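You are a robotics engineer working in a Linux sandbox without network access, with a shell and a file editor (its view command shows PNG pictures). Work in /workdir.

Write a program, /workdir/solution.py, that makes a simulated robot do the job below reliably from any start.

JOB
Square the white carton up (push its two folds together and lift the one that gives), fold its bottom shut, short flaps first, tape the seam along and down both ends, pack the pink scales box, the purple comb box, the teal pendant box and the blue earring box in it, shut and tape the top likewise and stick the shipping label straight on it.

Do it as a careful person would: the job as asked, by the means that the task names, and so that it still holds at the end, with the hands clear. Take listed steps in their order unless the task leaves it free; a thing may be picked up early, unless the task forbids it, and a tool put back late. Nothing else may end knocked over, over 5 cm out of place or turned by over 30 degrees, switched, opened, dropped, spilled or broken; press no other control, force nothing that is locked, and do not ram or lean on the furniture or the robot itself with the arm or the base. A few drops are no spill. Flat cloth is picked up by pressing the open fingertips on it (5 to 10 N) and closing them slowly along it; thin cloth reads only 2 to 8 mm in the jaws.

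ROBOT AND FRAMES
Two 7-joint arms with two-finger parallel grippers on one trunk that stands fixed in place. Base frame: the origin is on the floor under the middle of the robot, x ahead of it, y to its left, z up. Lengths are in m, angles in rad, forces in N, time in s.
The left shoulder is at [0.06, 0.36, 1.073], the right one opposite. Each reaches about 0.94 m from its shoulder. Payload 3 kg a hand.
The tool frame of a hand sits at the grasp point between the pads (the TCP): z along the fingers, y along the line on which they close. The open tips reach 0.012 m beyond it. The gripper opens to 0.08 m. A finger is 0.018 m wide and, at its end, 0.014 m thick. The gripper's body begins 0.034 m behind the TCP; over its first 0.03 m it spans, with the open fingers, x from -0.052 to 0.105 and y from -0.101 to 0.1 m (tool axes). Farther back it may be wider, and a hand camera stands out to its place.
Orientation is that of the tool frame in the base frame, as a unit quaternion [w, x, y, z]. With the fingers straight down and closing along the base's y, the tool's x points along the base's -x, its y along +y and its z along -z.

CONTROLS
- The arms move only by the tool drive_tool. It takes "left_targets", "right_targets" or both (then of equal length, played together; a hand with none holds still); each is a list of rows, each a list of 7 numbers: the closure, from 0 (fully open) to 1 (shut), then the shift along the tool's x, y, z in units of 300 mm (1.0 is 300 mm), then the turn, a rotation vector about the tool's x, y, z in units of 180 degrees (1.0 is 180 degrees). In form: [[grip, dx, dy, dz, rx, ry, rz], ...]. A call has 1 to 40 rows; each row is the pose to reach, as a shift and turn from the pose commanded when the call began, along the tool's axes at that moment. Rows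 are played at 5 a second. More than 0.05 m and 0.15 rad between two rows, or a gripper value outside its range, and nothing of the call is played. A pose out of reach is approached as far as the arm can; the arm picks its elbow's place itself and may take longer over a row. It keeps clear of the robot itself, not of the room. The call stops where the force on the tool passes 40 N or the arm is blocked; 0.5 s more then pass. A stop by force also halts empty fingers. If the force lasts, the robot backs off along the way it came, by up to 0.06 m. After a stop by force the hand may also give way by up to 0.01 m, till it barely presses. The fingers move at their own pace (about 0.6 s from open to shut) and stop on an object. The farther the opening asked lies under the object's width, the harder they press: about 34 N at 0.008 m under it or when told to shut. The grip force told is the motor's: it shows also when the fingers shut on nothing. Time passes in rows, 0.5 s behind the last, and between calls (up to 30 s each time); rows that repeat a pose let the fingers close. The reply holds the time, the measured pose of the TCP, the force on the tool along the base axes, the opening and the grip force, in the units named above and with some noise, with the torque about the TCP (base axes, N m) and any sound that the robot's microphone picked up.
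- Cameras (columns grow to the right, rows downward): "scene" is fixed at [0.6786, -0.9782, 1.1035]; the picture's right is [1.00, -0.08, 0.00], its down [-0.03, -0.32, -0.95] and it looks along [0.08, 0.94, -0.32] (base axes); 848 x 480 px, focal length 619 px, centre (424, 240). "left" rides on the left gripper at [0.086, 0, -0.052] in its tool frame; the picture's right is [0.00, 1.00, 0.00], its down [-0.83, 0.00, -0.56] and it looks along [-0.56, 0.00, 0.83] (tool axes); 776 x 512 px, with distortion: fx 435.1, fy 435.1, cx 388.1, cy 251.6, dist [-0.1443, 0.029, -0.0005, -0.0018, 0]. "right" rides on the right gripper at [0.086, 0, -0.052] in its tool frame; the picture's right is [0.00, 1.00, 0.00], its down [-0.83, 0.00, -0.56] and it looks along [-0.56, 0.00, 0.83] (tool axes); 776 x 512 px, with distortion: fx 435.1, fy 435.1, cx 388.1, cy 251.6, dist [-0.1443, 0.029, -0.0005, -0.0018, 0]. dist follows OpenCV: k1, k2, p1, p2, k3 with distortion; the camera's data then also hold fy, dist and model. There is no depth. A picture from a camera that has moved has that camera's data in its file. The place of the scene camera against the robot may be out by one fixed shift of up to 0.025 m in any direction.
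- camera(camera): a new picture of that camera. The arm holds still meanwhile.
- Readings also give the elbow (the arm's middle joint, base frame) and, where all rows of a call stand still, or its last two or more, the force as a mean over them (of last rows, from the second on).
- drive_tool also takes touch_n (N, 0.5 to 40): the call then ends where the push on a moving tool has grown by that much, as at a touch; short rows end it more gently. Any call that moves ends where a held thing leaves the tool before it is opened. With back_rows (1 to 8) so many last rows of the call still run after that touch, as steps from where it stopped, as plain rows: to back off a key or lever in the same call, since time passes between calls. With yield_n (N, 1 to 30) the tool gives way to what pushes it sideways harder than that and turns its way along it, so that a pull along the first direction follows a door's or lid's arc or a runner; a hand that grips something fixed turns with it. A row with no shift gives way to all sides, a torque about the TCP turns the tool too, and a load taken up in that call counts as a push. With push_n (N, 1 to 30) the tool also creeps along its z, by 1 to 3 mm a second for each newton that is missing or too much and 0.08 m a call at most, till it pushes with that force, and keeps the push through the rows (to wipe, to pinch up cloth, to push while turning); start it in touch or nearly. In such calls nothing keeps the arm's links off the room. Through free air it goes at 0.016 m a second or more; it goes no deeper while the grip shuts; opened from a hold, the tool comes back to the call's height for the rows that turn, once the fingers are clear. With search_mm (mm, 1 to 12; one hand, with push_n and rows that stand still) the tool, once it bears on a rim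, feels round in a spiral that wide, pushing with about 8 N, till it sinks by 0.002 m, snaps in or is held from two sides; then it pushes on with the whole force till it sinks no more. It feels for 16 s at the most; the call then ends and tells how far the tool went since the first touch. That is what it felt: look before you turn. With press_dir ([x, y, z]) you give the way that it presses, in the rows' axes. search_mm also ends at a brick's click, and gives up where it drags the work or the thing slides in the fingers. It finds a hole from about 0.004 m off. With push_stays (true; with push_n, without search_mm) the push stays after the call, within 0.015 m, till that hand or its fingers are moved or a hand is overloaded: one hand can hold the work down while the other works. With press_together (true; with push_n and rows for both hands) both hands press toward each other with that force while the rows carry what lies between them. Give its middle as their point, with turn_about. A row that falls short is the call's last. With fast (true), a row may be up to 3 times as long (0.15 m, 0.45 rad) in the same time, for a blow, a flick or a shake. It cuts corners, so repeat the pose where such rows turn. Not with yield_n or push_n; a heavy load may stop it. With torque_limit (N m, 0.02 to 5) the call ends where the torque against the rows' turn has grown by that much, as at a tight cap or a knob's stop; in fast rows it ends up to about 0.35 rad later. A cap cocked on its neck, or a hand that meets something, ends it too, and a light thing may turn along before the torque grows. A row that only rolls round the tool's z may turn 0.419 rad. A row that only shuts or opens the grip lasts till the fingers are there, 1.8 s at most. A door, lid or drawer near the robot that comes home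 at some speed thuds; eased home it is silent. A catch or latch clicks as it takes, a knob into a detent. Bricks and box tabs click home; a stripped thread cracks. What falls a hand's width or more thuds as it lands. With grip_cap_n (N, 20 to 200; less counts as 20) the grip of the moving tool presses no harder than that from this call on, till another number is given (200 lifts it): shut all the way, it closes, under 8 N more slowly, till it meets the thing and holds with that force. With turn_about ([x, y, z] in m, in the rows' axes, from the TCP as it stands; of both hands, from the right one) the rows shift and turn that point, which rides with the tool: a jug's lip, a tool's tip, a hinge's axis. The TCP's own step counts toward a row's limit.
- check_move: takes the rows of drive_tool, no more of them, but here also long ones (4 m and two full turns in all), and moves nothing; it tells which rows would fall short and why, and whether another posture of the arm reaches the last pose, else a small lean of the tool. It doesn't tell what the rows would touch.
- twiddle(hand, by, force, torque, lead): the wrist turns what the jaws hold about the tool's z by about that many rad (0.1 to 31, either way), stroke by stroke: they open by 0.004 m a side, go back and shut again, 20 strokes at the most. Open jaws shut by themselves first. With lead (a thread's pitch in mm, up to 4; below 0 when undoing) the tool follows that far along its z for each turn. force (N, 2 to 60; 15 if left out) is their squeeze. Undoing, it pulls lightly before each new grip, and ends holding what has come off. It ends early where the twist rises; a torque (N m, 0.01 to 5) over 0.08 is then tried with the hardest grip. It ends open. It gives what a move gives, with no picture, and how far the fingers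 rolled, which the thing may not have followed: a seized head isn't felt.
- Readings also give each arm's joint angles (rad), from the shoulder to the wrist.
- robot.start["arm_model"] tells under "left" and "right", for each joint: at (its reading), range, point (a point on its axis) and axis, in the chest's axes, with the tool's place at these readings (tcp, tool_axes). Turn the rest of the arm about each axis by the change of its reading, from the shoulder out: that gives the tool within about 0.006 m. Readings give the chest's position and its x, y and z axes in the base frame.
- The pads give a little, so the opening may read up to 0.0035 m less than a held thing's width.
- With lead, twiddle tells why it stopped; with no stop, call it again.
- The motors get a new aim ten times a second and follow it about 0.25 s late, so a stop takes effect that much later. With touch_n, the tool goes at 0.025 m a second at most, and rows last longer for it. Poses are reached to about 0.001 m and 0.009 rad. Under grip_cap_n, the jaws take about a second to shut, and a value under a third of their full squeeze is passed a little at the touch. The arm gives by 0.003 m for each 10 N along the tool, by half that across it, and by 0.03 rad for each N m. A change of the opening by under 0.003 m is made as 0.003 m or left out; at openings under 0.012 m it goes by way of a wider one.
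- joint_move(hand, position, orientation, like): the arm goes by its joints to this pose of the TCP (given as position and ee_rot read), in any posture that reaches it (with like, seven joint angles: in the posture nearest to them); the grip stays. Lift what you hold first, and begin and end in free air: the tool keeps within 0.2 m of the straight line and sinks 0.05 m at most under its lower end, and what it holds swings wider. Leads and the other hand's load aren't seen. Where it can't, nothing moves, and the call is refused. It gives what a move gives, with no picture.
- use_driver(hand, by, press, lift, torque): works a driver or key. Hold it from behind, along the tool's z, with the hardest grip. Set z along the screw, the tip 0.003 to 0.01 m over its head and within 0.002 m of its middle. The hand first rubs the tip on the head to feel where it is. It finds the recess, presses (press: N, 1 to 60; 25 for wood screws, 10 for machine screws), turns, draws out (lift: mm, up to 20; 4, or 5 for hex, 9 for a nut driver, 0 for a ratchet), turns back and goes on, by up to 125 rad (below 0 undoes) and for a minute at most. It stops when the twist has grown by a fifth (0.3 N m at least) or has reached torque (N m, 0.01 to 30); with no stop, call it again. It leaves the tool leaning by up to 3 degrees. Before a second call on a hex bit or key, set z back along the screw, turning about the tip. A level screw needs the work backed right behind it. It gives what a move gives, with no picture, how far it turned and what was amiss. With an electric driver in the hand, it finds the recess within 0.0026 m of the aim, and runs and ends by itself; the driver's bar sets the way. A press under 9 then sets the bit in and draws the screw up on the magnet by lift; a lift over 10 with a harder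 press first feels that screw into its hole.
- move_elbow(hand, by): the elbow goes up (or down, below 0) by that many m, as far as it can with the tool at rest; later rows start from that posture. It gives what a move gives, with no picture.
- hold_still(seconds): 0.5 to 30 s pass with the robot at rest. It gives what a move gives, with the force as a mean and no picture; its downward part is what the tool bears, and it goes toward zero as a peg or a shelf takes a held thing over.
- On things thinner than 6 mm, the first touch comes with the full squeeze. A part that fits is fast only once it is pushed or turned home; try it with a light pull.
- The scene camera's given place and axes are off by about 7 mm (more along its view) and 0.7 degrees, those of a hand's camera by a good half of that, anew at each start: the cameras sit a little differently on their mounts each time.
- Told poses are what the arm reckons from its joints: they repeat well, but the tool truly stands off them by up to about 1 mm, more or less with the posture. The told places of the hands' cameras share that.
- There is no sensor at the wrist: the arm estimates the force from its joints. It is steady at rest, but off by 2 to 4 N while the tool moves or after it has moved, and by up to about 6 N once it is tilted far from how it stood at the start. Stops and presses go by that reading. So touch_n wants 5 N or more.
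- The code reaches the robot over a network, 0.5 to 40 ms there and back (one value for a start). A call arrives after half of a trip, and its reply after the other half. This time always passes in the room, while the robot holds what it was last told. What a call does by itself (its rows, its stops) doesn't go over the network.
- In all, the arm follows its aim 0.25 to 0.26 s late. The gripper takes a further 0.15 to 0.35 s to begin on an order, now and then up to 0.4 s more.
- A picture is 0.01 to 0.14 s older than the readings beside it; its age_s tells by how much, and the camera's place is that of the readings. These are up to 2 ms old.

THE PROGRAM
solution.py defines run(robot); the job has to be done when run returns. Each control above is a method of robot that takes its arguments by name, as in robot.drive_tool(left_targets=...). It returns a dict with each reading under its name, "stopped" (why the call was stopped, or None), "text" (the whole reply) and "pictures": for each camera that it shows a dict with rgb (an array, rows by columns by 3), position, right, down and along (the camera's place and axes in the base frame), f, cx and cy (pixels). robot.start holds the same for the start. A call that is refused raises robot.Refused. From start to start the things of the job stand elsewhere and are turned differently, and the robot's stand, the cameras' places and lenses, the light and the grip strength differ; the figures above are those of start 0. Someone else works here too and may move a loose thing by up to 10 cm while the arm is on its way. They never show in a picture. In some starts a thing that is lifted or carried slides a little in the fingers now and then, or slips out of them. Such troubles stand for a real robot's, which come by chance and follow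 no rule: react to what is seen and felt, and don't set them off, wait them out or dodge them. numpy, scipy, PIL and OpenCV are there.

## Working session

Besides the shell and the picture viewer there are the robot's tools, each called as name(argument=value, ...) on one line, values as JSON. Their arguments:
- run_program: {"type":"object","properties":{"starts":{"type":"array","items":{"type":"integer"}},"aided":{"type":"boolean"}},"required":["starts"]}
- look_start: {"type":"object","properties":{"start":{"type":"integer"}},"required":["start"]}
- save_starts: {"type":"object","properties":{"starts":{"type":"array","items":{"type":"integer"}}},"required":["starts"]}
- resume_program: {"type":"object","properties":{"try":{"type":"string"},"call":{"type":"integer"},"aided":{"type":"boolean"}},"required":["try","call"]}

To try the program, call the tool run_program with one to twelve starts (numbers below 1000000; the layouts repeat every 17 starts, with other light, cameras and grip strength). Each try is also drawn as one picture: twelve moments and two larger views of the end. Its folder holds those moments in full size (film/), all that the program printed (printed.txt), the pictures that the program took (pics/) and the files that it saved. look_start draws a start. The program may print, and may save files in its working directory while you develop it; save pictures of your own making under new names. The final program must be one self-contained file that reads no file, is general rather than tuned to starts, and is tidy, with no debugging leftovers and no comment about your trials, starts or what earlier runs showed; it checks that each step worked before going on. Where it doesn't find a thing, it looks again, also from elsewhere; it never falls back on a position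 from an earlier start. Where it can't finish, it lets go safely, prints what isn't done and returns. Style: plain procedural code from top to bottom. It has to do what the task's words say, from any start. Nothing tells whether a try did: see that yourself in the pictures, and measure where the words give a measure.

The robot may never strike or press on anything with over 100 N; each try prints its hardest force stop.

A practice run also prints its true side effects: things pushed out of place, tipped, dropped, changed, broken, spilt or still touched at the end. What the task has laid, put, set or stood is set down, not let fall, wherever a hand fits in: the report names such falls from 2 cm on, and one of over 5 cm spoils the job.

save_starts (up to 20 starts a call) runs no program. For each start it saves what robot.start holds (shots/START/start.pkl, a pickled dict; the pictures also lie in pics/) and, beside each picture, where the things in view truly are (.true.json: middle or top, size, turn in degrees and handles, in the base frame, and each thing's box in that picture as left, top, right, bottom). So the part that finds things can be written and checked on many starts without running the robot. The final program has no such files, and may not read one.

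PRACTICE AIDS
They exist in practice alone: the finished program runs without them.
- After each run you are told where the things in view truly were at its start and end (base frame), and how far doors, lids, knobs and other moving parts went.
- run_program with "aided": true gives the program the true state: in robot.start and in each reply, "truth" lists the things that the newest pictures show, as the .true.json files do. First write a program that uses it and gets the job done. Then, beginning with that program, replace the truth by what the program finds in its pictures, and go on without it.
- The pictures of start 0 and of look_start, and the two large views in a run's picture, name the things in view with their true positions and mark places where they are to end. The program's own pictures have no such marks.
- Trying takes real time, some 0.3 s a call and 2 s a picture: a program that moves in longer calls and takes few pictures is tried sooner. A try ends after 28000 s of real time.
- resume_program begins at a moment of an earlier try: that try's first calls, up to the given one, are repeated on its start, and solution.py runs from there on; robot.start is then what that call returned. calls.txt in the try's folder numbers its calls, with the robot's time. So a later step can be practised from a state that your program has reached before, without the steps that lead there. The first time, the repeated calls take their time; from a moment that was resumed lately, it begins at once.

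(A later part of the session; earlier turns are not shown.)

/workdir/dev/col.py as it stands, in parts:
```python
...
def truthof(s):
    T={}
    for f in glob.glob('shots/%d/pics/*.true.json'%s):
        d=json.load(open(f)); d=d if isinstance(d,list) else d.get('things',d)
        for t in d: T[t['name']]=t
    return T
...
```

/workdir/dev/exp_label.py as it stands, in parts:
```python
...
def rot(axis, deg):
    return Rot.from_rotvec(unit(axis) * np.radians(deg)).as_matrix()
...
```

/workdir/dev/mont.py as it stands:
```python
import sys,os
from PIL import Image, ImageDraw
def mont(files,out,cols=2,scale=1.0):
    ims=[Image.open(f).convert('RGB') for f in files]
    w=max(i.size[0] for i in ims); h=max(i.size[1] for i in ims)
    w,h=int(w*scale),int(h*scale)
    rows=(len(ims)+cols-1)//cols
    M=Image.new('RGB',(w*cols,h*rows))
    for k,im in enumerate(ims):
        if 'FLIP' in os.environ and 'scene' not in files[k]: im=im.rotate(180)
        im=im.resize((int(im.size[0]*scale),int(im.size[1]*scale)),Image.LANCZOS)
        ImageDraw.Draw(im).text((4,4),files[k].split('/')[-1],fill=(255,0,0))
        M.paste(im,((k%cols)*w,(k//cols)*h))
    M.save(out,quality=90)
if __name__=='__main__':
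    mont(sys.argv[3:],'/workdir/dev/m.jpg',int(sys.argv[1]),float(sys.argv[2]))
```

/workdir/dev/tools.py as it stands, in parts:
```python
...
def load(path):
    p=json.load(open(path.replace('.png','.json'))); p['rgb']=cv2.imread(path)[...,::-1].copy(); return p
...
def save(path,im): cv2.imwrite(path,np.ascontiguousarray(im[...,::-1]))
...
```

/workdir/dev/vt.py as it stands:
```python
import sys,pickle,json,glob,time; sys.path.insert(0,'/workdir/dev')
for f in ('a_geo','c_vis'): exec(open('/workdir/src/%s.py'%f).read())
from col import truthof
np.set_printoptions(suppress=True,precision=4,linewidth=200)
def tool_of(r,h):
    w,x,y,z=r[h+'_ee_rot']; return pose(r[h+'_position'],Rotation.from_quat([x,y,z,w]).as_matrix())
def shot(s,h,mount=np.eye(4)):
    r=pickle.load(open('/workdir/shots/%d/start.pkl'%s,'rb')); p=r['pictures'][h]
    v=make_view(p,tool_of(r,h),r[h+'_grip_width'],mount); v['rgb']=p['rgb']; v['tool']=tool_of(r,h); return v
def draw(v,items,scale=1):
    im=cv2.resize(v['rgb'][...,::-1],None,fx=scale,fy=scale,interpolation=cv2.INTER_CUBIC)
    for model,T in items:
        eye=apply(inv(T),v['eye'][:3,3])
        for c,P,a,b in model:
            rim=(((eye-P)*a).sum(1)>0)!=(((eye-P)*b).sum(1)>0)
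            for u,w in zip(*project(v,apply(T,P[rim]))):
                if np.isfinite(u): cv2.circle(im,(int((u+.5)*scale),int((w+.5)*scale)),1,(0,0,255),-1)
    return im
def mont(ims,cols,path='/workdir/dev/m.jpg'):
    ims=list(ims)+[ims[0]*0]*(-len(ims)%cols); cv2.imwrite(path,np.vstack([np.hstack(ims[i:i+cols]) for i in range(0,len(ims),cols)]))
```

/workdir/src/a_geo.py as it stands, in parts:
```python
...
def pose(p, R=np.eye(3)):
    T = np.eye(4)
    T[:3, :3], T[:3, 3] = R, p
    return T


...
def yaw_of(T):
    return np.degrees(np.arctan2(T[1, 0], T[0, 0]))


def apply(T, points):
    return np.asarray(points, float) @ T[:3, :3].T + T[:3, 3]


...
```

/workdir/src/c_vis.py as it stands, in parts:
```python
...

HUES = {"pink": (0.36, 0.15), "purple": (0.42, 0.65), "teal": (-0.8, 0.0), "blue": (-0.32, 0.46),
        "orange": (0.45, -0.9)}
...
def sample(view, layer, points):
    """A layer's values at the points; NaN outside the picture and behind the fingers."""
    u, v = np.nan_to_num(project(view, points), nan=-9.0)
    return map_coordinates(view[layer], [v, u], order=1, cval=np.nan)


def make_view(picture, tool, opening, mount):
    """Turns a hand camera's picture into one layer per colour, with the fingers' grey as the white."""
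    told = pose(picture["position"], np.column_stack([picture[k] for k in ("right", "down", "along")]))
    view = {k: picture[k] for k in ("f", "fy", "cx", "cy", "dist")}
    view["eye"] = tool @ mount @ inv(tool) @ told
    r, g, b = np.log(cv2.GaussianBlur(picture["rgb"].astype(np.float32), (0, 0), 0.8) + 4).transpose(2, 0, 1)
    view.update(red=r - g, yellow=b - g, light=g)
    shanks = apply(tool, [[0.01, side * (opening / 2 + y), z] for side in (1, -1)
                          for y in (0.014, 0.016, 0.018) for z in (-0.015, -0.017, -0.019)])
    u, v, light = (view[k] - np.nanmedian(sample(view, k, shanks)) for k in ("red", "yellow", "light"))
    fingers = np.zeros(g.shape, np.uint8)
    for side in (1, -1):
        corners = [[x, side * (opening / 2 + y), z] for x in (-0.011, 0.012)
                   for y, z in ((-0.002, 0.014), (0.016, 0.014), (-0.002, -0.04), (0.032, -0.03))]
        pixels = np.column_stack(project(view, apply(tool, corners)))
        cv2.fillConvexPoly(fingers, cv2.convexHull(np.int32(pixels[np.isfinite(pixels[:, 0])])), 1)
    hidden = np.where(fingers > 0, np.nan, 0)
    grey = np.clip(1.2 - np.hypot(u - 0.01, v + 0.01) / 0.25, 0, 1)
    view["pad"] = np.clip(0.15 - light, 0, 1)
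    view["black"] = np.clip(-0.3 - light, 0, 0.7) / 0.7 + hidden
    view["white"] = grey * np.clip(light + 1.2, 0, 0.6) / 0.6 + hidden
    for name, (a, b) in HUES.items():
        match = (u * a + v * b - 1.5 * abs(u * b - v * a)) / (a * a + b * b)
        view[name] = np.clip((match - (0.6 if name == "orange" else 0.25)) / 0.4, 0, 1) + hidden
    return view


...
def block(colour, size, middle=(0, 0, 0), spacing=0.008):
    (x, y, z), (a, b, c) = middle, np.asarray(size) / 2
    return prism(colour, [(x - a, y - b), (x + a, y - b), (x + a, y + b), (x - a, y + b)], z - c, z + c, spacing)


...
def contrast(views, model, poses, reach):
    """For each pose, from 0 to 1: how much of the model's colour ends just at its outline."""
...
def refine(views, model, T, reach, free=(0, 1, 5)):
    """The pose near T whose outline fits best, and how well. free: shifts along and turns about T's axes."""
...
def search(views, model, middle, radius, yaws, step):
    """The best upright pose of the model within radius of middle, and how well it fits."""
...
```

View /workdir/start0/pics/000_scene.png

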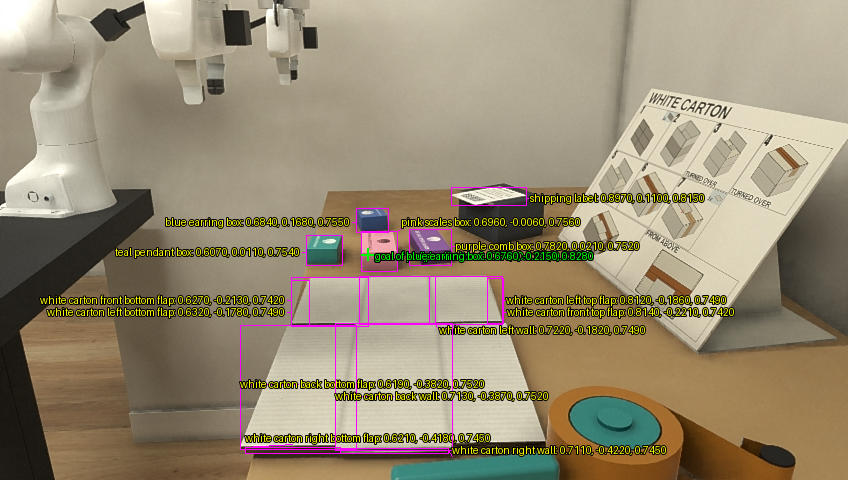

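View /workdir/start0/pics/000_right.png

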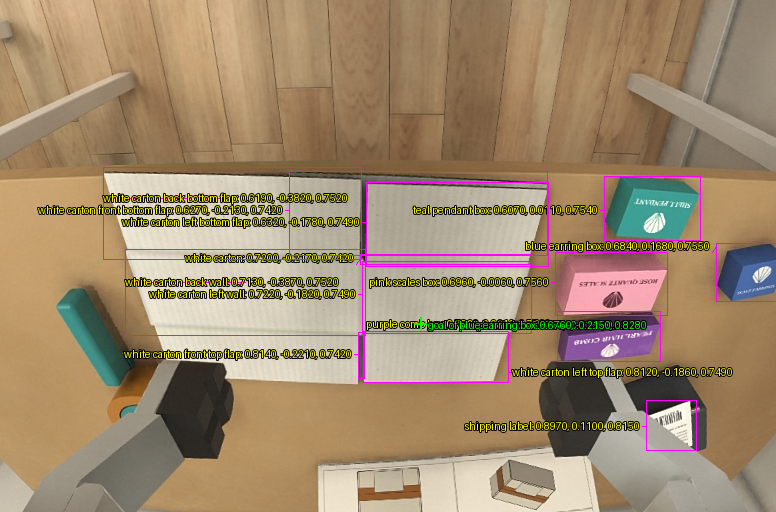

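View /workdir/start0/pics/000_left.png

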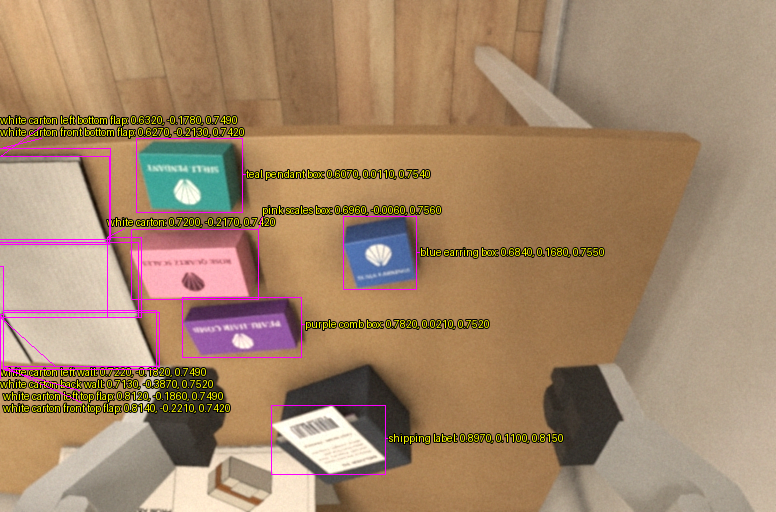

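```bash
cd /workdir/dev; cat > t.py <<'EOF'
from vt import *
# rectify each start picture to an ideal pinhole camera at the told place, and average the pad layer
u,v=np.meshgrid(np.arange(0,776,.5),np.arange(330,512,.5))
d=np.stack([(u-388)/435,(v-256)/435,np.ones_like(u)],-1)
ims=[];G=[]
for s in range(37):
  for h in ('left','right'):
    V=shot(s,h); E=inv(V['tool'])@V['eye']
    if s<2: print(E.round(4))
    V['g']=V['rgb'][...,1].astype(np.float32)
    G.append(np.nan_to_num(sample(V,'g',apply(V['eye'],d*0.1))))
G=np.array(G); np.save('/tmp/G.npy',G)
mont([np.uint8(np.dstack([np.clip(g*2,0,255)]*3)) for g in (G[18],G[5],np.median(G,0))],1)
EOF
python3 t.py
```

```text
[[ 0.0013 -0.826  -0.5638  0.086 ]
 [ 1.      0.0002  0.0021  0.0002]
 [-0.0016 -0.5638  0.826  -0.0523]
 [ 0.      0.      0.      1.    ]]
[[ 0.0004 -0.8266 -0.5627  0.0865]
 [ 1.     -0.0006  0.0015 -0.0003]
 [-0.0015 -0.5627  0.8266 -0.052 ]
 [ 0.      0.      0.      1.    ]]
[[ 0.0011 -0.8261 -0.5635  0.0863]
 [ 1.      0.0009  0.0006  0.0005]
 [ 0.     -0.5635  0.8261 -0.0525]
 [ 0.      0.      0.      1.    ]]
[[ 0.0008 -0.8262 -0.5634  0.0861]
 [ 1.      0.0006  0.0007 -0.0005]
 [-0.0004 -0.5634  0.8262 -0.0519]
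 [ 0.      0.      0.      1.    ]]
```

View /workdir/dev/m.jpg

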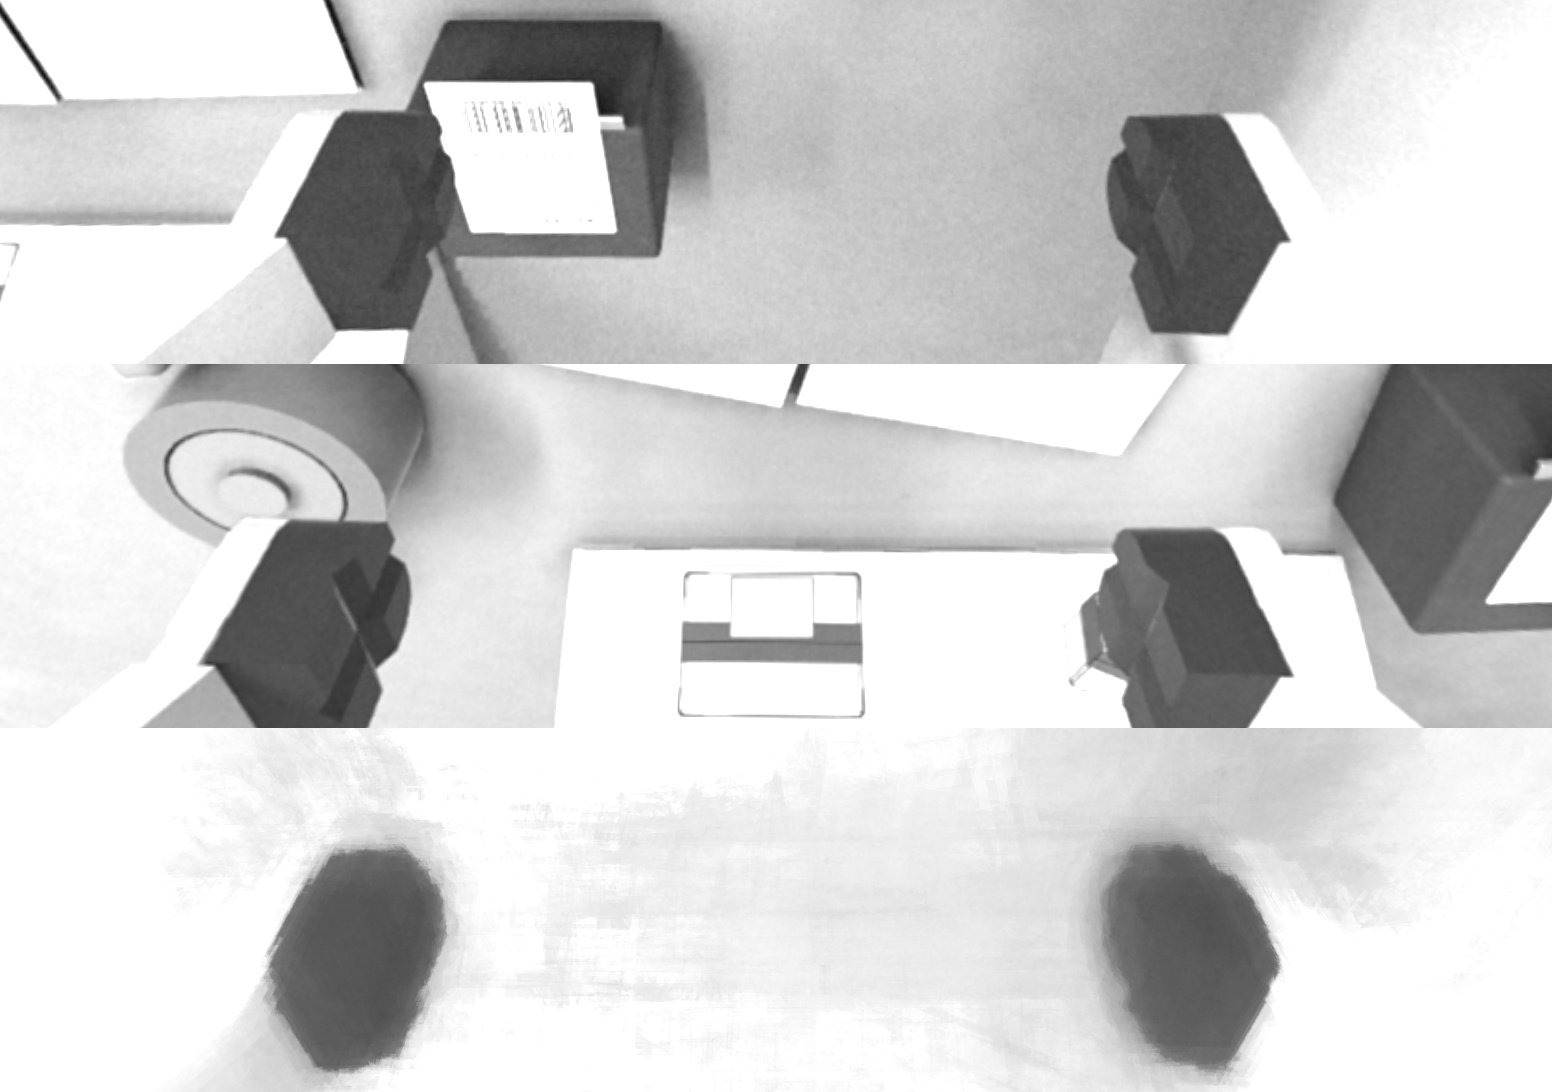

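```bash
cd /workdir/dev; cat ../shots/9/pics/000_left.json; echo; cat > t.py <<'EOF'
from vt import *
V=[shot(s,h) for s in range(37) for h in ('left','right')]
E=np.array([inv(v['tool'])@v['eye'] for v in V]); print(E.mean(0),E.std(0))
print(np.array([[v['f'],v['fy'],v['cx'],v['cy'],*v['dist']] for v in V]).std(0))
def pads(w,p):
    parts=[]
    for s in (1,-1):
        E=[]
        for y in np.linspace(0.003,0.007,5): E.append(([0.0088,s*(w/2+y),p[0]],X,Z))
        for y in np.linspace(0.001,0.006,5): E.append(([-0.0088,s*(w/2+y),p[1]],-X,-Z))
        for z in np.linspace(-0.006,0.006,8): E.append(([0.0088,s*(w/2+p[2]+p[4]*z/0.006),z],X,s*Y))
        for x in np.linspace(-0.007,0.006,8): E.append(([x,s*(w/2+p[3]),p[1]+p[5]],-Z,s*Y))
        parts.append(('pad',*np.array(E,float).transpose(1,0,2)))
    return parts
p=np.array([0.0105,-0.007,0.009,0.008,0,0])
for it in range(3):
    t=time.time()
    F=[]
    for v in V:
        G=[v['tool']@pose([x,y,z]) for x in np.arange(-.009,.0091,.0015) for y in np.arange(-.009,.0091,.0015) for z in np.arange(-.012,.0121,.0015)]
        G=np.array(G); T=G[contrast([v],pads(.08,p),G,.0015).argmax()]
        F.append(refine([v],pads(.08,p),T,0.0015,(0,1,2,3)))
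    D=np.array([inv(v['tool'])@f[0] for v,f in zip(V,F)]); sc=np.array([f[1] for f in F])
    print(time.time()-t,'score',np.sort(sc)[[0,3,10,37,70]],'shift',D[:,:3,3].mean(0),D[:,:3,3].std(0),np.degrees(D[:,2,1].std()))
    q=minimize(lambda q:-sum(contrast([v],pads(.08,q/1000),f[0][None],.0004)[0] for v,f in zip(V,F)),p*1000,method='Powell',options=dict(xtol=.01,ftol=1e-4)).x/1000
    print(q*1000); p=q
mont([draw(V[i],[(pads(.08,p),F[i][0])],2)[700:,150:1400] for i in (*np.argsort(sc)[:2],5)],1)
EOF
python3 t.py
```

```text
{"position": [0.4635, 0.2928, 1.0828], "right": [0.0012, 1.0, -0.0003], "down": [0.8271, -0.0008, 0.5621], "along": [0.5621, -0.0009, -0.8271], "f": 435.1, "cx": 388.1, "cy": 251.6, "fy": 435.1, "dist": [-0.1443, 0.029, -0.0005, -0.0018, 0], "model": "radial", "age_s": 0.05}
[[ 0.     -0.8269 -0.5624  0.0864]
 [ 1.      0.     -0.     -0.    ]
 [ 0.     -0.5624  0.8269 -0.0522]
 [ 0.      0.      0.      1.    ]] [[0.0011 0.0006 0.0009 0.0005]
 [0.     0.001  0.001  0.0005]
 [0.0009 0.0009 0.0006 0.0003]
 [0.     0.     0.     0.    ]]
[0. 0. 0. 0. 0. 0. 0. 0. 0.]
10.737735986709595 score [0.4923 0.5722 0.5943 0.6336 0.7116] shift [ 0.0006 -0.0004  0.001 ] [0.0028 0.0026 0.0044] 0.42372273617847045
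[ 8.0112 -6.9893  9.0963  8.3864 -0.0084  0.1642]
10.881680011749268 score [0.6058 0.663  0.6944 0.755  0.8474] shift [ 0.0004 -0.0004  0.0012] [0.0028 0.0026 0.0043] 0.2777794899314582
[ 8.0699 -7.0125  9.2175  8.5634 -0.0129  0.2353]
10.857054710388184 score [0.6062 0.6632 0.6956 0.7549 0.847 ] shift [ 0.0002 -0.0004  0.0014] [0.0029 0.0026 0.0043] 0.2798101436807147
[ 8.1122 -7.0496  9.3418  8.7394 -0.0135  0.34  ]
```

View /workdir/dev/m.jpg

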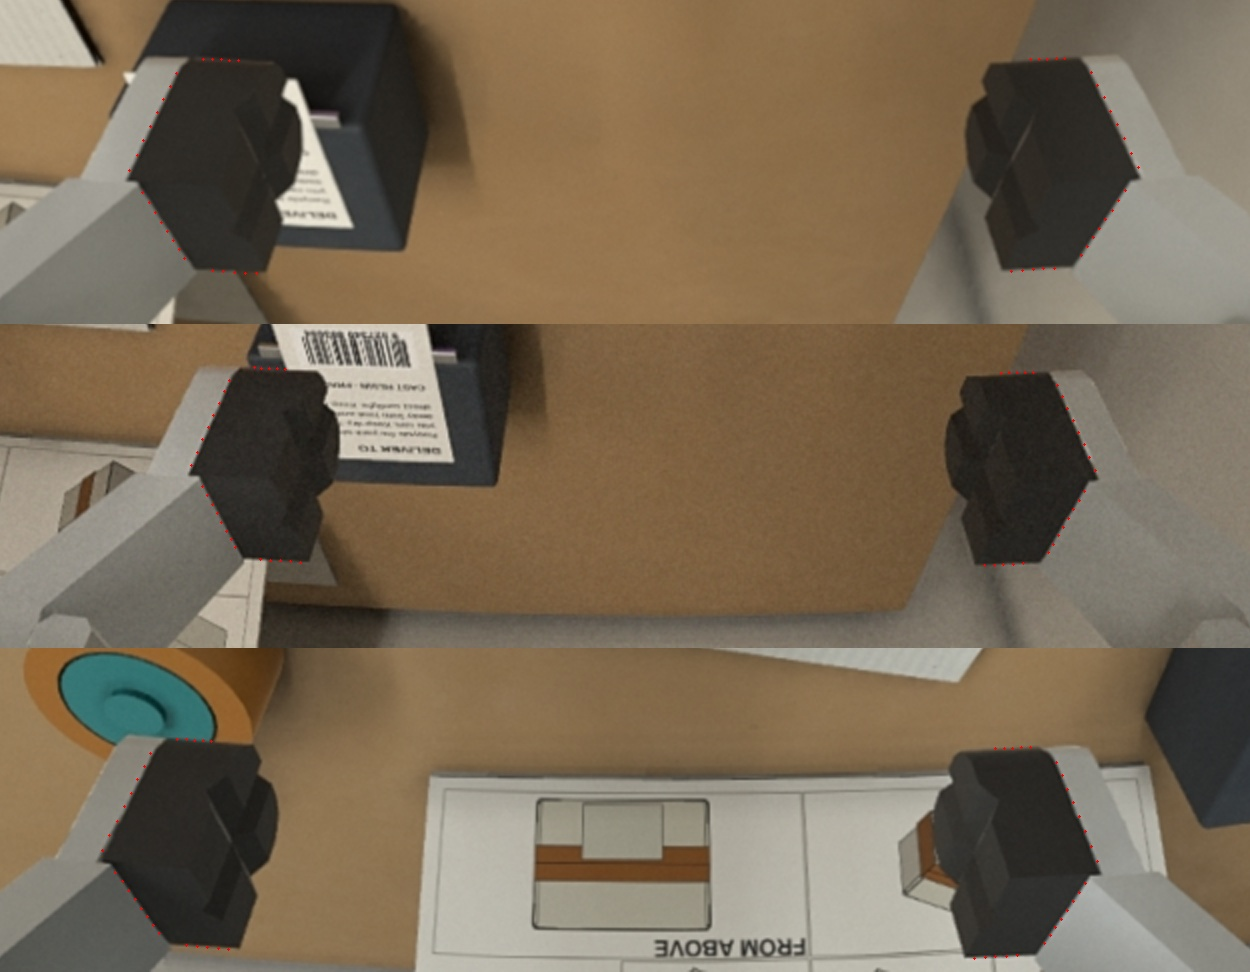

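```bash
cd /workdir/dev; cat > t.py <<'EOF'
from vt import *
for d in ('043_start9','036_start9','013_start0'):
  for h in ('left','right'):
    E=[]
    for f in sorted(glob.glob('/workdir/runs/%s/v*_%s_*.json'%(d,h))):
        j=json.load(open(f)); 
        if 'hands' in j: E.append(inv(np.array(j['hands'][h]))@pose(j['position'],np.column_stack([j[k] for k in ('right','down','along')])))
    if E: E=np.array(E); print(d,h,len(E),E[:,:3,3].mean(0),E[:,:3,3].std(0),E[:,:3,2].mean(0),E[:,:3,2].std(0))
for s in (0,9):
  for h in ('left','right'):
    v=shot(s,h); E=inv(v['tool'])@v['eye']; print(s,h,E[:3,3],E[:3,2])
r=pickle.load(open('/workdir/shots/9/start.pkl','rb')); print({k:v for k,v in r.items() if k not in('pictures','arm_model','text')})
import os; os.chdir('..'); print(truthof(9))
EOF
python3 t.py | cut -c1-2500
```

```text
043_start9 left 13 [ 0.0871  0.0003 -0.0526] [0.0002 0.0001 0.0001] [-0.5622  0.0002  0.827 ] [0.0008 0.001  0.0005]
043_start9 right 2 [ 0.0862  0.0007 -0.0524] [0.0001 0.0001 0.0001] [-0.563  -0.0001  0.8264] [0.0001 0.     0.0001]
036_start9 left 29 [ 0.0868  0.0003 -0.0525] [0.0005 0.0005 0.0002] [-0.5627 -0.0002  0.8266] [0.0006 0.0008 0.0004]
013_start0 left 4 [ 0.0862  0.0005 -0.0523] [0.0001 0.0001 0.0001] [-0.5615  0.0006  0.8275] [0.0006 0.0008 0.0004]
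0 left [ 0.086   0.0002 -0.0523] [-0.5638  0.0021  0.826 ]
0 right [ 0.0865 -0.0003 -0.052 ] [-0.5627  0.0015  0.8266]
9 left [ 0.0862  0.0012 -0.0526] [-0.5621 -0.0009  0.8271]
9 right [ 0.0857 -0.0005 -0.052 ] [-0.562  -0.0012  0.8272]
{'stopped': None, 't': 0.0, 'left_position': [0.5497, 0.2916, 1.0302], 'left_ee_rot': [0.0, 0.0, 1.0, 0.0], 'left_contact_force': [0.0, 0.0, 0.0], 'left_wrist_torque': [0.0, 0.0, 0.0], 'left_grip_width': 0.0799, 'left_grip_force': 0.1, 'left_joint angles': [0.08, -0.11, 0.056, 2.309, 0.007, 0.944, 0.133], 'left_elbow': [0.107, 0.3519, 1.3959], 'right_position': [0.54, -0.1744, 1.0131], 'right_ee_rot': [0.0, 0.0, 1.0, 0.0], 'right_contact_force': [0.0, 0.0, 0.0], 'right_wrist_torque': [0.0, 0.0, 0.0], 'right_grip_width': 0.0799, 'right_grip_force': 0.1, 'right_joint angles': [0.295, -0.03, 0.073, 2.262, 0.002, 0.909, 0.367], 'right_elbow': [0.128, -0.3331, 1.3911], 'chest position': [-0.0001, 0.0001, 1.0728], 'chest axes': [[1.0, -0.0004, 0.0], [0.0004, 1.0, 0.0], [0.0, 0.0, 1.0]]}
{'white carton': {'name': 'white carton', 'centre': [0.725, -0.065, 0.742], 'size': [0.24, 0.101, 0.004], 'yaw': -90.0, 'tilt': 0, 'foot_top_z': [0.74, 0.743], 'box': [-12, 233, 173, 314]}, 'pink scales box': {'name': 'pink scales box', 'centre': [0.586, 0.123, 0.756], 'size': [0.1, 0.055, 0.032], 'yaw': 176.0, 'tilt': 0, 'foot_top_z': [0.74, 0.772], 'box': [124, 80, 231, 216]}, 'white carton inside': {'name': 'white carton inside', 'top': [0.68, -0.065, 0.828], 'size': [0.228, 0.158], 'yaw': -90.0}, 'purple comb box': {'name': 'purple comb box', 'centre': [0.718, 0.169, 0.752], 'size': [0.11, 0.05, 0.024], 'yaw': 80.0, 'tilt': 0, 'foot_top_z': [0.74, 0.764], 'box': [201, 242, 322, 312]}, 'teal pendant box': {'name': 'teal pendant box', 'centre': [0.59, 0.364,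 0.754], 'size': [0.07, 0.05, 0.028], 'yaw': -85.0, 'tilt': 0, 'foot_top_z': [0.74, 0.768], 'box': [433, 115, 529, 192]}, 'blue earring box': {'name': 'blue earring box', 'centre': [0.723, 0.354, 0.755], 'size': [0.055, 0.05, 0.03], 'yaw': 147.0, 'tilt': 0, 'foot_top_z': [0.74, 0.77], 'box': [414, 245, 493, 323]}, 'shipping label': {'name': 'shipping label', 'centre': [0.83, 0.17, 0.815], 'size': [0.076, 0.114, 0.0], 'yaw': -90.0, 'tilt': 0, 'foot_top_z': [0.814, 0.816], 'box': [218, 364, 311, 436]}, 'white carton back bottom flap': {'name': 'white carton back bottom flap', 'centre': [0.631, -0.235, 0.752], 'handles': [[0.596, -0.274, 0.752]], 'moves': 'turns', 'axis': [0.0, -1.0, 0.0], 'pivot': [0.674, -0.235, 0.752], 'now': 0.0, 'shut_open': [90.0, 0.0], 'box': [-27, 208, -11, 240]}, 'white carton right bottom flap': {'name': 'white carton right bottom flap', 'centre': [0.635, -0.27, 0.745], 'handles': [[0.6, -0.243, 0.744]], 'moves': 'turns', 'axis': [0.0, 1.0, -0.03], 'pivot': [0.678, -0.27, 0.745], 'now': -0.0, 'shut_open': [90.0, 0.0]}, 'white carton front bottom flap': {'name': 'white carton front bottom flap', 'centre': [0.631, -0.065, 0.742], 'handles': [[0.596, -0.026, 0.742]], 'moves': 'turns', 'axis': [0.0, 1.0, 0.0], 'pivot': [0.674, -0.065, 0.742], 'now': 0.0, 'shut_open': [90.0, 0.0], 'box': [-27, 148, 143, 235]}, 'white carton left bottom flap': {'name': 'white carton left bottom flap', 'centre': [0.635, -0.03, 0.749], 'handles': [[0.6, -0.057, 0.75]], 'moves': 'turns', 'axis': [0.0, -1.0, 0.03], 'pivot': [0.678, -0.03, 0.749], 'now': 0.0, 'shut_open': [90.0, 0.0], 'box': [-27, 154, 143, 243]}, 'white carton back wall': {'name': 'white carton back wall', 'centre': [0.725, -0.235, 0.752
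```

```bash
cd /workdir; python3 - <<'EOF'
s=open('src/c_vis.py').read()
a=s.index('def make_view'); b=s.index('    r, g, b = np.log')
s=s[:a]+'''def make_view(picture, opening, mount):
    """Turns a hand camera's picture into one layer per colour, with the fingers' grey as the white."""
    view = {k: picture[k] for k in ("f", "fy", "cx", "cy", "dist")}
    told = pose(picture["position"], np.column_stack([picture[k] for k in ("right", "down", "along")]))
    view["tool"] = tool = told @ inv(CAMERA)
    view["eye"] = tool @ mount @ CAMERA
'''+s[b:]
s=s.replace('''HUES = {''','''CAMERA = pose([0.0864, 0, -0.0522], rot(Y, -34.22) @ rot(Z, 90))
HUES = {''')
open('src/c_vis.py','w').write(s)
s=open('dev/vt.py').read()
s=s.replace("v=make_view(p,tool_of(r,h),r[h+'_grip_width'],mount); v['rgb']=p['rgb']; v['tool']=tool_of(r,h); return v","v=make_view(p,r[h+'_grip_width'],mount); v['rgb']=p['rgb']; return v")
s=s.replace("from col import truthof","import os; os.chdir('/workdir')\nfrom col import truthof")
open('dev/vt.py','w').write(s)
EOF
cd dev; cat > t.py <<'EOF'
from vt import *
print(CAMERA)
def pads(w):
    E=[]
    for s in (1,-1):
        for k in np.linspace(0,1,6):
            E+=[([0.0088,s*(w/2+0.003+0.004*k),0.008],X,Z),([-0.0088,s*(w/2+0.001+0.005*k),-0.007],-X,-Z),
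            ([0.0088,s*(w/2+0.0091),0.012*k-0.006],X,s*Y),([0.013*k-0.007,s*(w/2+0.0083),-0.007],-Z,s*Y)]
    return [('pad',*np.array(E,float).transpose(1,0,2))]
def calib(v):
    a=np.arange(-.012,.0121,.0015)
    G=np.array([v['tool']@pose([x,y,z]) for x in a for y in a for z in a]); T=G[contrast([v],pads(.08),G,.0015).argmax()]
    T,sc=refine([v],pads(.08),T,0.0015,(0,1,2,3)); return inv(T)@v['tool'],sc
B={'pink':('pink scales box',(.1,.055,.032)),'purple':('purple comb box',(.11,.05,.024)),'teal':('teal pendant box',(.07,.05,.028)),'blue':('blue earring box',(.055,.05,.03))}
M={};R=[]
for s in range(37):
    T=truthof(s)
    for h in ('left','right'):
        m,sc=calib(shot(s,h)); M[s,h]=m
    v=shot(s,'left',M[s,'left']); t0=time.time(); out=[]
    for c,(n,size) in B.items():
        if n not in T: continue
        P,sc=search([v],[block(c,size)],np.array([0.75,0.2,0.74+size[2]/2]),0.4,range(0,180,10),0.008)
        e=(P[:3,3]-T[n]['centre'])[:2]*1000; a=(yaw_of(P)-T[n]['yaw']+90)%180-90
        out.append('%s %5.1f %5.1f %4.0f (%.2f)'%(c[:3],*e,a,sc)); R.append([s,*e,a,sc,*T[n]['centre'][:2]])
    if s<18: print(s,'%.1fs'%(time.time()-t0),' | '.join(out))
R=np.array(R); ok=np.abs(R[:,1:3]).max(1)<10; print(R[~ok]); print(R[ok].mean(0),R[ok].std(0)); pickle.dump(M,open('dev/mounts.pkl','wb'))
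EOF
python3 t.py
```

```text
[[ 0.     -0.8269 -0.5624  0.0864]
 [ 1.      0.      0.      0.    ]
 [ 0.     -0.5624  0.8269 -0.0522]
 [ 0.      0.      0.      1.    ]]
0 0.9s pin   0.7   1.9    0 (0.89) | pur   1.8  -1.7    2 (0.90) | tea   0.9   2.3    2 (0.76) | blu   4.4   1.7  -88 (0.76)
1 0.9s pin   1.6   2.3    0 (0.87) | pur   5.2  -1.2    1 (0.99) | tea   4.7   0.9   -0 (0.67) | blu   7.3   1.2    6 (0.76)
2 0.9s pin  -0.6  -4.0   -1 (1.00) | pur  -2.1  -4.2   -1 (0.96) | tea  -1.9  -1.7   -1 (0.87) | blu   2.3  -5.8  -90 (0.74)
3 0.9s pin   3.7   2.9    0 (1.00) | pur   2.9   4.4    1 (0.86) | tea   4.1   3.2    2 (0.99) | blu   6.0   5.3    7 (0.90)
4 0.8s pin   1.1  -0.3    1 (1.00) | pur   0.4   0.8    1 (1.00) | tea   1.2  -0.4    0 (1.00) | blu   2.1   0.4    5 (0.97)
5 0.9s pin   0.8  -2.8   -0 (0.93) | pur   2.8  -3.3   -0 (1.00) | tea   3.8  -1.6   -0 (0.98) | blu   2.1  -0.9    0 (0.78)
6 0.9s pin   0.6   0.1   -1 (0.99) | pur   0.8  -0.0    1 (0.99) | tea   0.6   1.0   -2 (0.91) | blu   1.6   0.5    6 (0.88)
7 0.9s pin   0.6   0.2   -1 (1.00) | pur   0.6   1.0   -0 (0.91) | tea   1.8   2.6   -5 (0.84) | blu   0.8   0.7   -4 (0.96)
8 1.0s pin   3.0   0.2    1 (1.00) | pur   2.1   0.6   -0 (0.75) | tea   2.6   1.5   -2 (0.87) | blu   3.9   0.7   -0 (1.00)
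9 0.9s pin   1.6  -2.0   -0 (0.91) | pur   3.5  -2.8   -1 (1.00) | tea   1.5   1.0   -1 (0.82) | blu   2.9   0.7    1 (0.77)
10 0.8s pin   2.4  -0.8    0 (0.88) | pur   2.9   0.5    0 (0.85) | tea   3.5   0.4   -1 (0.92) | blu   4.0   0.7    5 (0.79)
11 0.9s pin   2.0  -1.4   -1 (0.84) | pur   3.8   0.2    2 (0.90) | tea   0.9  -0.1    1 (0.82) | blu   4.2  -0.1    2 (0.98)
12 0.9s pin   3.0  -1.1    0 (0.92) | pur   4.0  -0.3    0 (1.00) | tea   5.3   0.7    4 (0.93) | blu   3.1  -0.1    4 (0.88)
13 0.8s pin   0.4   0.5   -0 (0.66) | pur   1.9   2.1    1 (0.83) | tea   1.0   0.7    0 (0.96) | blu   1.0   0.6   -1 (0.88)
14 0.9s pin   0.2  -2.3   -0 (0.83) | pur   0.2  -2.8    0 (0.85) | tea   1.6  -1.5    0 (0.66) | blu   2.8  -2.1   -2 (0.94)
15 0.9s pin   1.6  -3.6   -1 (0.98) | pur   2.2  -3.9    1 (0.97) | tea   4.1  -1.8   -1 (0.81) | blu   3.4  -1.0    1 (0.69)
16 0.8s pin   0.0  -1.7    0 (0.74) | pur  -3.0  -3.8   -2 (0.88) | tea  -0.4  -2.4    4 (0.83) | blu   0.8  -3.3    1 (0.99)
17 0.9s pin   3.3  -4.6   -0 (0.91) | pur   4.4  -4.2    0 (0.89) | tea   2.7  -2.0    1 (0.79) | blu   4.9  -1.9   -0 (1.00)
[[19.     11.1986 -3.3323 -0.9289  0.9992  0.788   0.205 ]]
[17.9932  1.9863 -0.3519 -0.7363  0.8811  0.6925  0.1686] [10.713   2.0699  2.1381 10.5588  0.0985  0.0775  0.1022]
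```

```bash
cd /workdir; ls runs/002_start0 runs/009_start0 runs/004_start0 | grep -v json | tr '\n' ' '; for d in runs/0[1-4]*; do echo "$d: $(ls $d | grep -E 'v.*(left|right)_.*png' | sed 's/.png//' | tr '\n' ' ')"; done | cut -c1-330
```

```text
runs/002_start0: a0.pkl a1.pkl a2.pkl a3.pkl a4.pkl a5.pkl a6.pkl calls.txt film film.png pics printed.txt solution.py  runs/004_start0: calls.txt film film.png log.txt pics printed.txt solution.py v001_scene_hand0.png v002_scene_hand90.png v003_scene_hand90c.png v004_right_g1.png v005_right_g2.png v006_right_g3.png  runs/009_start0: calls.txt film film.png log.txt pics printed.txt solution.py v001_right_at.png v002_right_up.png v003_scene_up.png v004_scene_show.png v005_scene_show.png v006_scene_show.png runs/010_start0: v001_left_above v002_left_touch v003_left_dragged v004_left_lift 
runs/011_start0: v001_left_above v002_left_touch v003_left_dragged v004_left_lift 
runs/012_start0: v001_left_dragged v002_left_dragged2 
runs/013_start0: v001_left_dragged v002_left_dragged2 v003_left_dragged3 v004_left_up 
runs/014_start9: 
runs/015_start9: 
runs/016_start9: 
runs/017_start9: 
runs/018_start9: 
runs/019_start9: 
runs/020_start9: 
runs/021_start9: 
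runs/022_start9: 
runs/023_start9: 
runs/024_start9: v001_left_above v007_left_up v011_left_top 
runs/025_start9: v001_right_held v002_right_turn v003_right_turn v004_right_turn v005_right_turn v006_right_turn v013_left_top 
runs/026_start9: v002_left_look v003_left_side 
runs/027_start9: v006_left_end 
runs/028_start9: v005_left_end 
runs/029_start9: 
runs/030_start9: 
runs/031_start9: 
runs/032_start9: v001_left_up v002_right_up v003_left_t v004_right_t 
runs/033_start9: 
runs/034_start9: v005_left_label v006_left_label 
runs/035_start9: v004_left_in v005_left_out 
runs/036_start9: v001_left_look v002_left_look v003_left_look v004_left_look v005_left_look v008_left_in v009_left_out v010_left_look v011_left_look v012_left_look v013_left_look v014_left_look v017_left_in v018_left_out v019_left_look v020_left_look v021_left_look v022_left_look v023_left_look v026_left_in v027_left_out v028_le
runs/037_start9: v001_left_drag v002_left_drag v003_left_drag v004_left_look v005_left_look v006_left_look v009_left_in v010_left_out v011_left_look v012_left_look v013_left_look v016_left_in v017_left_out v018_left_look v019_left_look v020_left_look v023_left_in v024_left_out v025_left_end 
runs/038_start9: 
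runs/039_start9: v009_left_side v016_left_end 
runs/040_start9: v001_left_end 
runs/041_start9: v001_left_over v002_left_pre v003_left_at v004_left_grip v005_left_peel v006_left_peel v007_left_peel v008_left_peel v009_left_peel v010_left_over 
runs/042_start9: v001_left_at v002_left_half v003_left_grip v004_left_peel v005_left_over v006_left_lay v007_left_lay v008_left_lay v009_left_lay v010_left_lay v011_left_lay v012_left_open v013_left_out v014_left_out v015_left_out v016_left_out 
runs/043_start9: v001_left_half v002_left_grip v003_left_peel v004_left_over v005_left_lay v006_left_thumb v007_right_thumb v008_left_open v009_left_out v010_left_out v011_left_out v012_left_out v013_left_out v014_left_out v015_right_off 
```

```bash
cd /workdir; python3 dev/mont.py 2 1 runs/004_start0/v004*.png runs/004_start0/v005*.png runs/004_start0/v006*.png runs/009_start0/v001*.png runs/025_start9/v001*.png runs/025_start9/v013*.png; python3 - <<'EOF'
import json,glob
for f in sorted(glob.glob('runs/004_start0/v00[456]*.json')+glob.glob('runs/025_start9/v001*.json')+glob.glob('runs/009*/v001*.json')):
    j=json.load(open(f)); print(f,list(j), [t for t in j.get('truth',[]) if 'gun' in t['name']])
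EOF
```

```text
runs/004_start0/v004_right_g1.json ['position', 'right', 'down', 'along', 'f', 'cx', 'cy', 'fy', 'dist', 'model', 'age_s', 'truth', 'hands'] [{'name': 'teal tape gun', 'centre': [0.855, -0.553, 0.769], 'size': [0.307, 0.125, 0.058], 'yaw': 4.0, 'tilt': 0, 'foot_top_z': [0.74, 0.798], 'handles': [[0.763, -0.576, 0.769]]}]
runs/004_start0/v005_right_g2.json ['position', 'right', 'down', 'along', 'f', 'cx', 'cy', 'fy', 'dist', 'model', 'age_s', 'truth', 'hands'] [{'name': 'teal tape gun', 'centre': [0.855, -0.553, 0.769], 'size': [0.307, 0.125, 0.058], 'yaw': 4.0, 'tilt': 0, 'foot_top_z': [0.74, 0.798], 'handles': [[0.763, -0.576, 0.769]]}]
runs/004_start0/v006_right_g3.json ['position', 'right', 'down', 'along', 'f', 'cx', 'cy', 'fy', 'dist', 'model', 'age_s', 'truth', 'hands'] [{'name': 'teal tape gun', 'centre': [0.855, -0.553, 0.769], 'size': [0.307, 0.125, 0.058], 'yaw': 4.0, 'tilt': 0, 'foot_top_z': [0.74, 0.798], 'handles': [[0.763, -0.576, 0.769]]}]
runs/009_start0/v001_right_at.json ['position', 'right', 'down', 'along', 'f', 'cx', 'cy', 'fy', 'dist', 'model', 'age_s', 'truth', 'hands'] [{'name': 'teal tape gun', 'centre': [0.855, -0.553, 0.769], 'size': [0.307, 0.125, 0.058], 'yaw': 4.0, 'tilt': 0, 'foot_top_z': [0.74, 0.798], 'handles': [[0.763, -0.576, 0.769]]}]
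runs/025_start9/v001_right_held.json ['position', 'right', 'down', 'along', 'f', 'cx', 'cy', 'fy', 'dist', 'model', 'age_s', 'truth', 'hands'] [{'name': 'teal tape gun', 'centre': [0.734, -0.475, 0.919], 'size': [0.307, 0.125, 0.058], 'yaw': 2.0, 'tilt': 0, 'foot_top_z': [0.89, 0.948], 'handles': [[0.641, -0.496, 0.919]]}]
```

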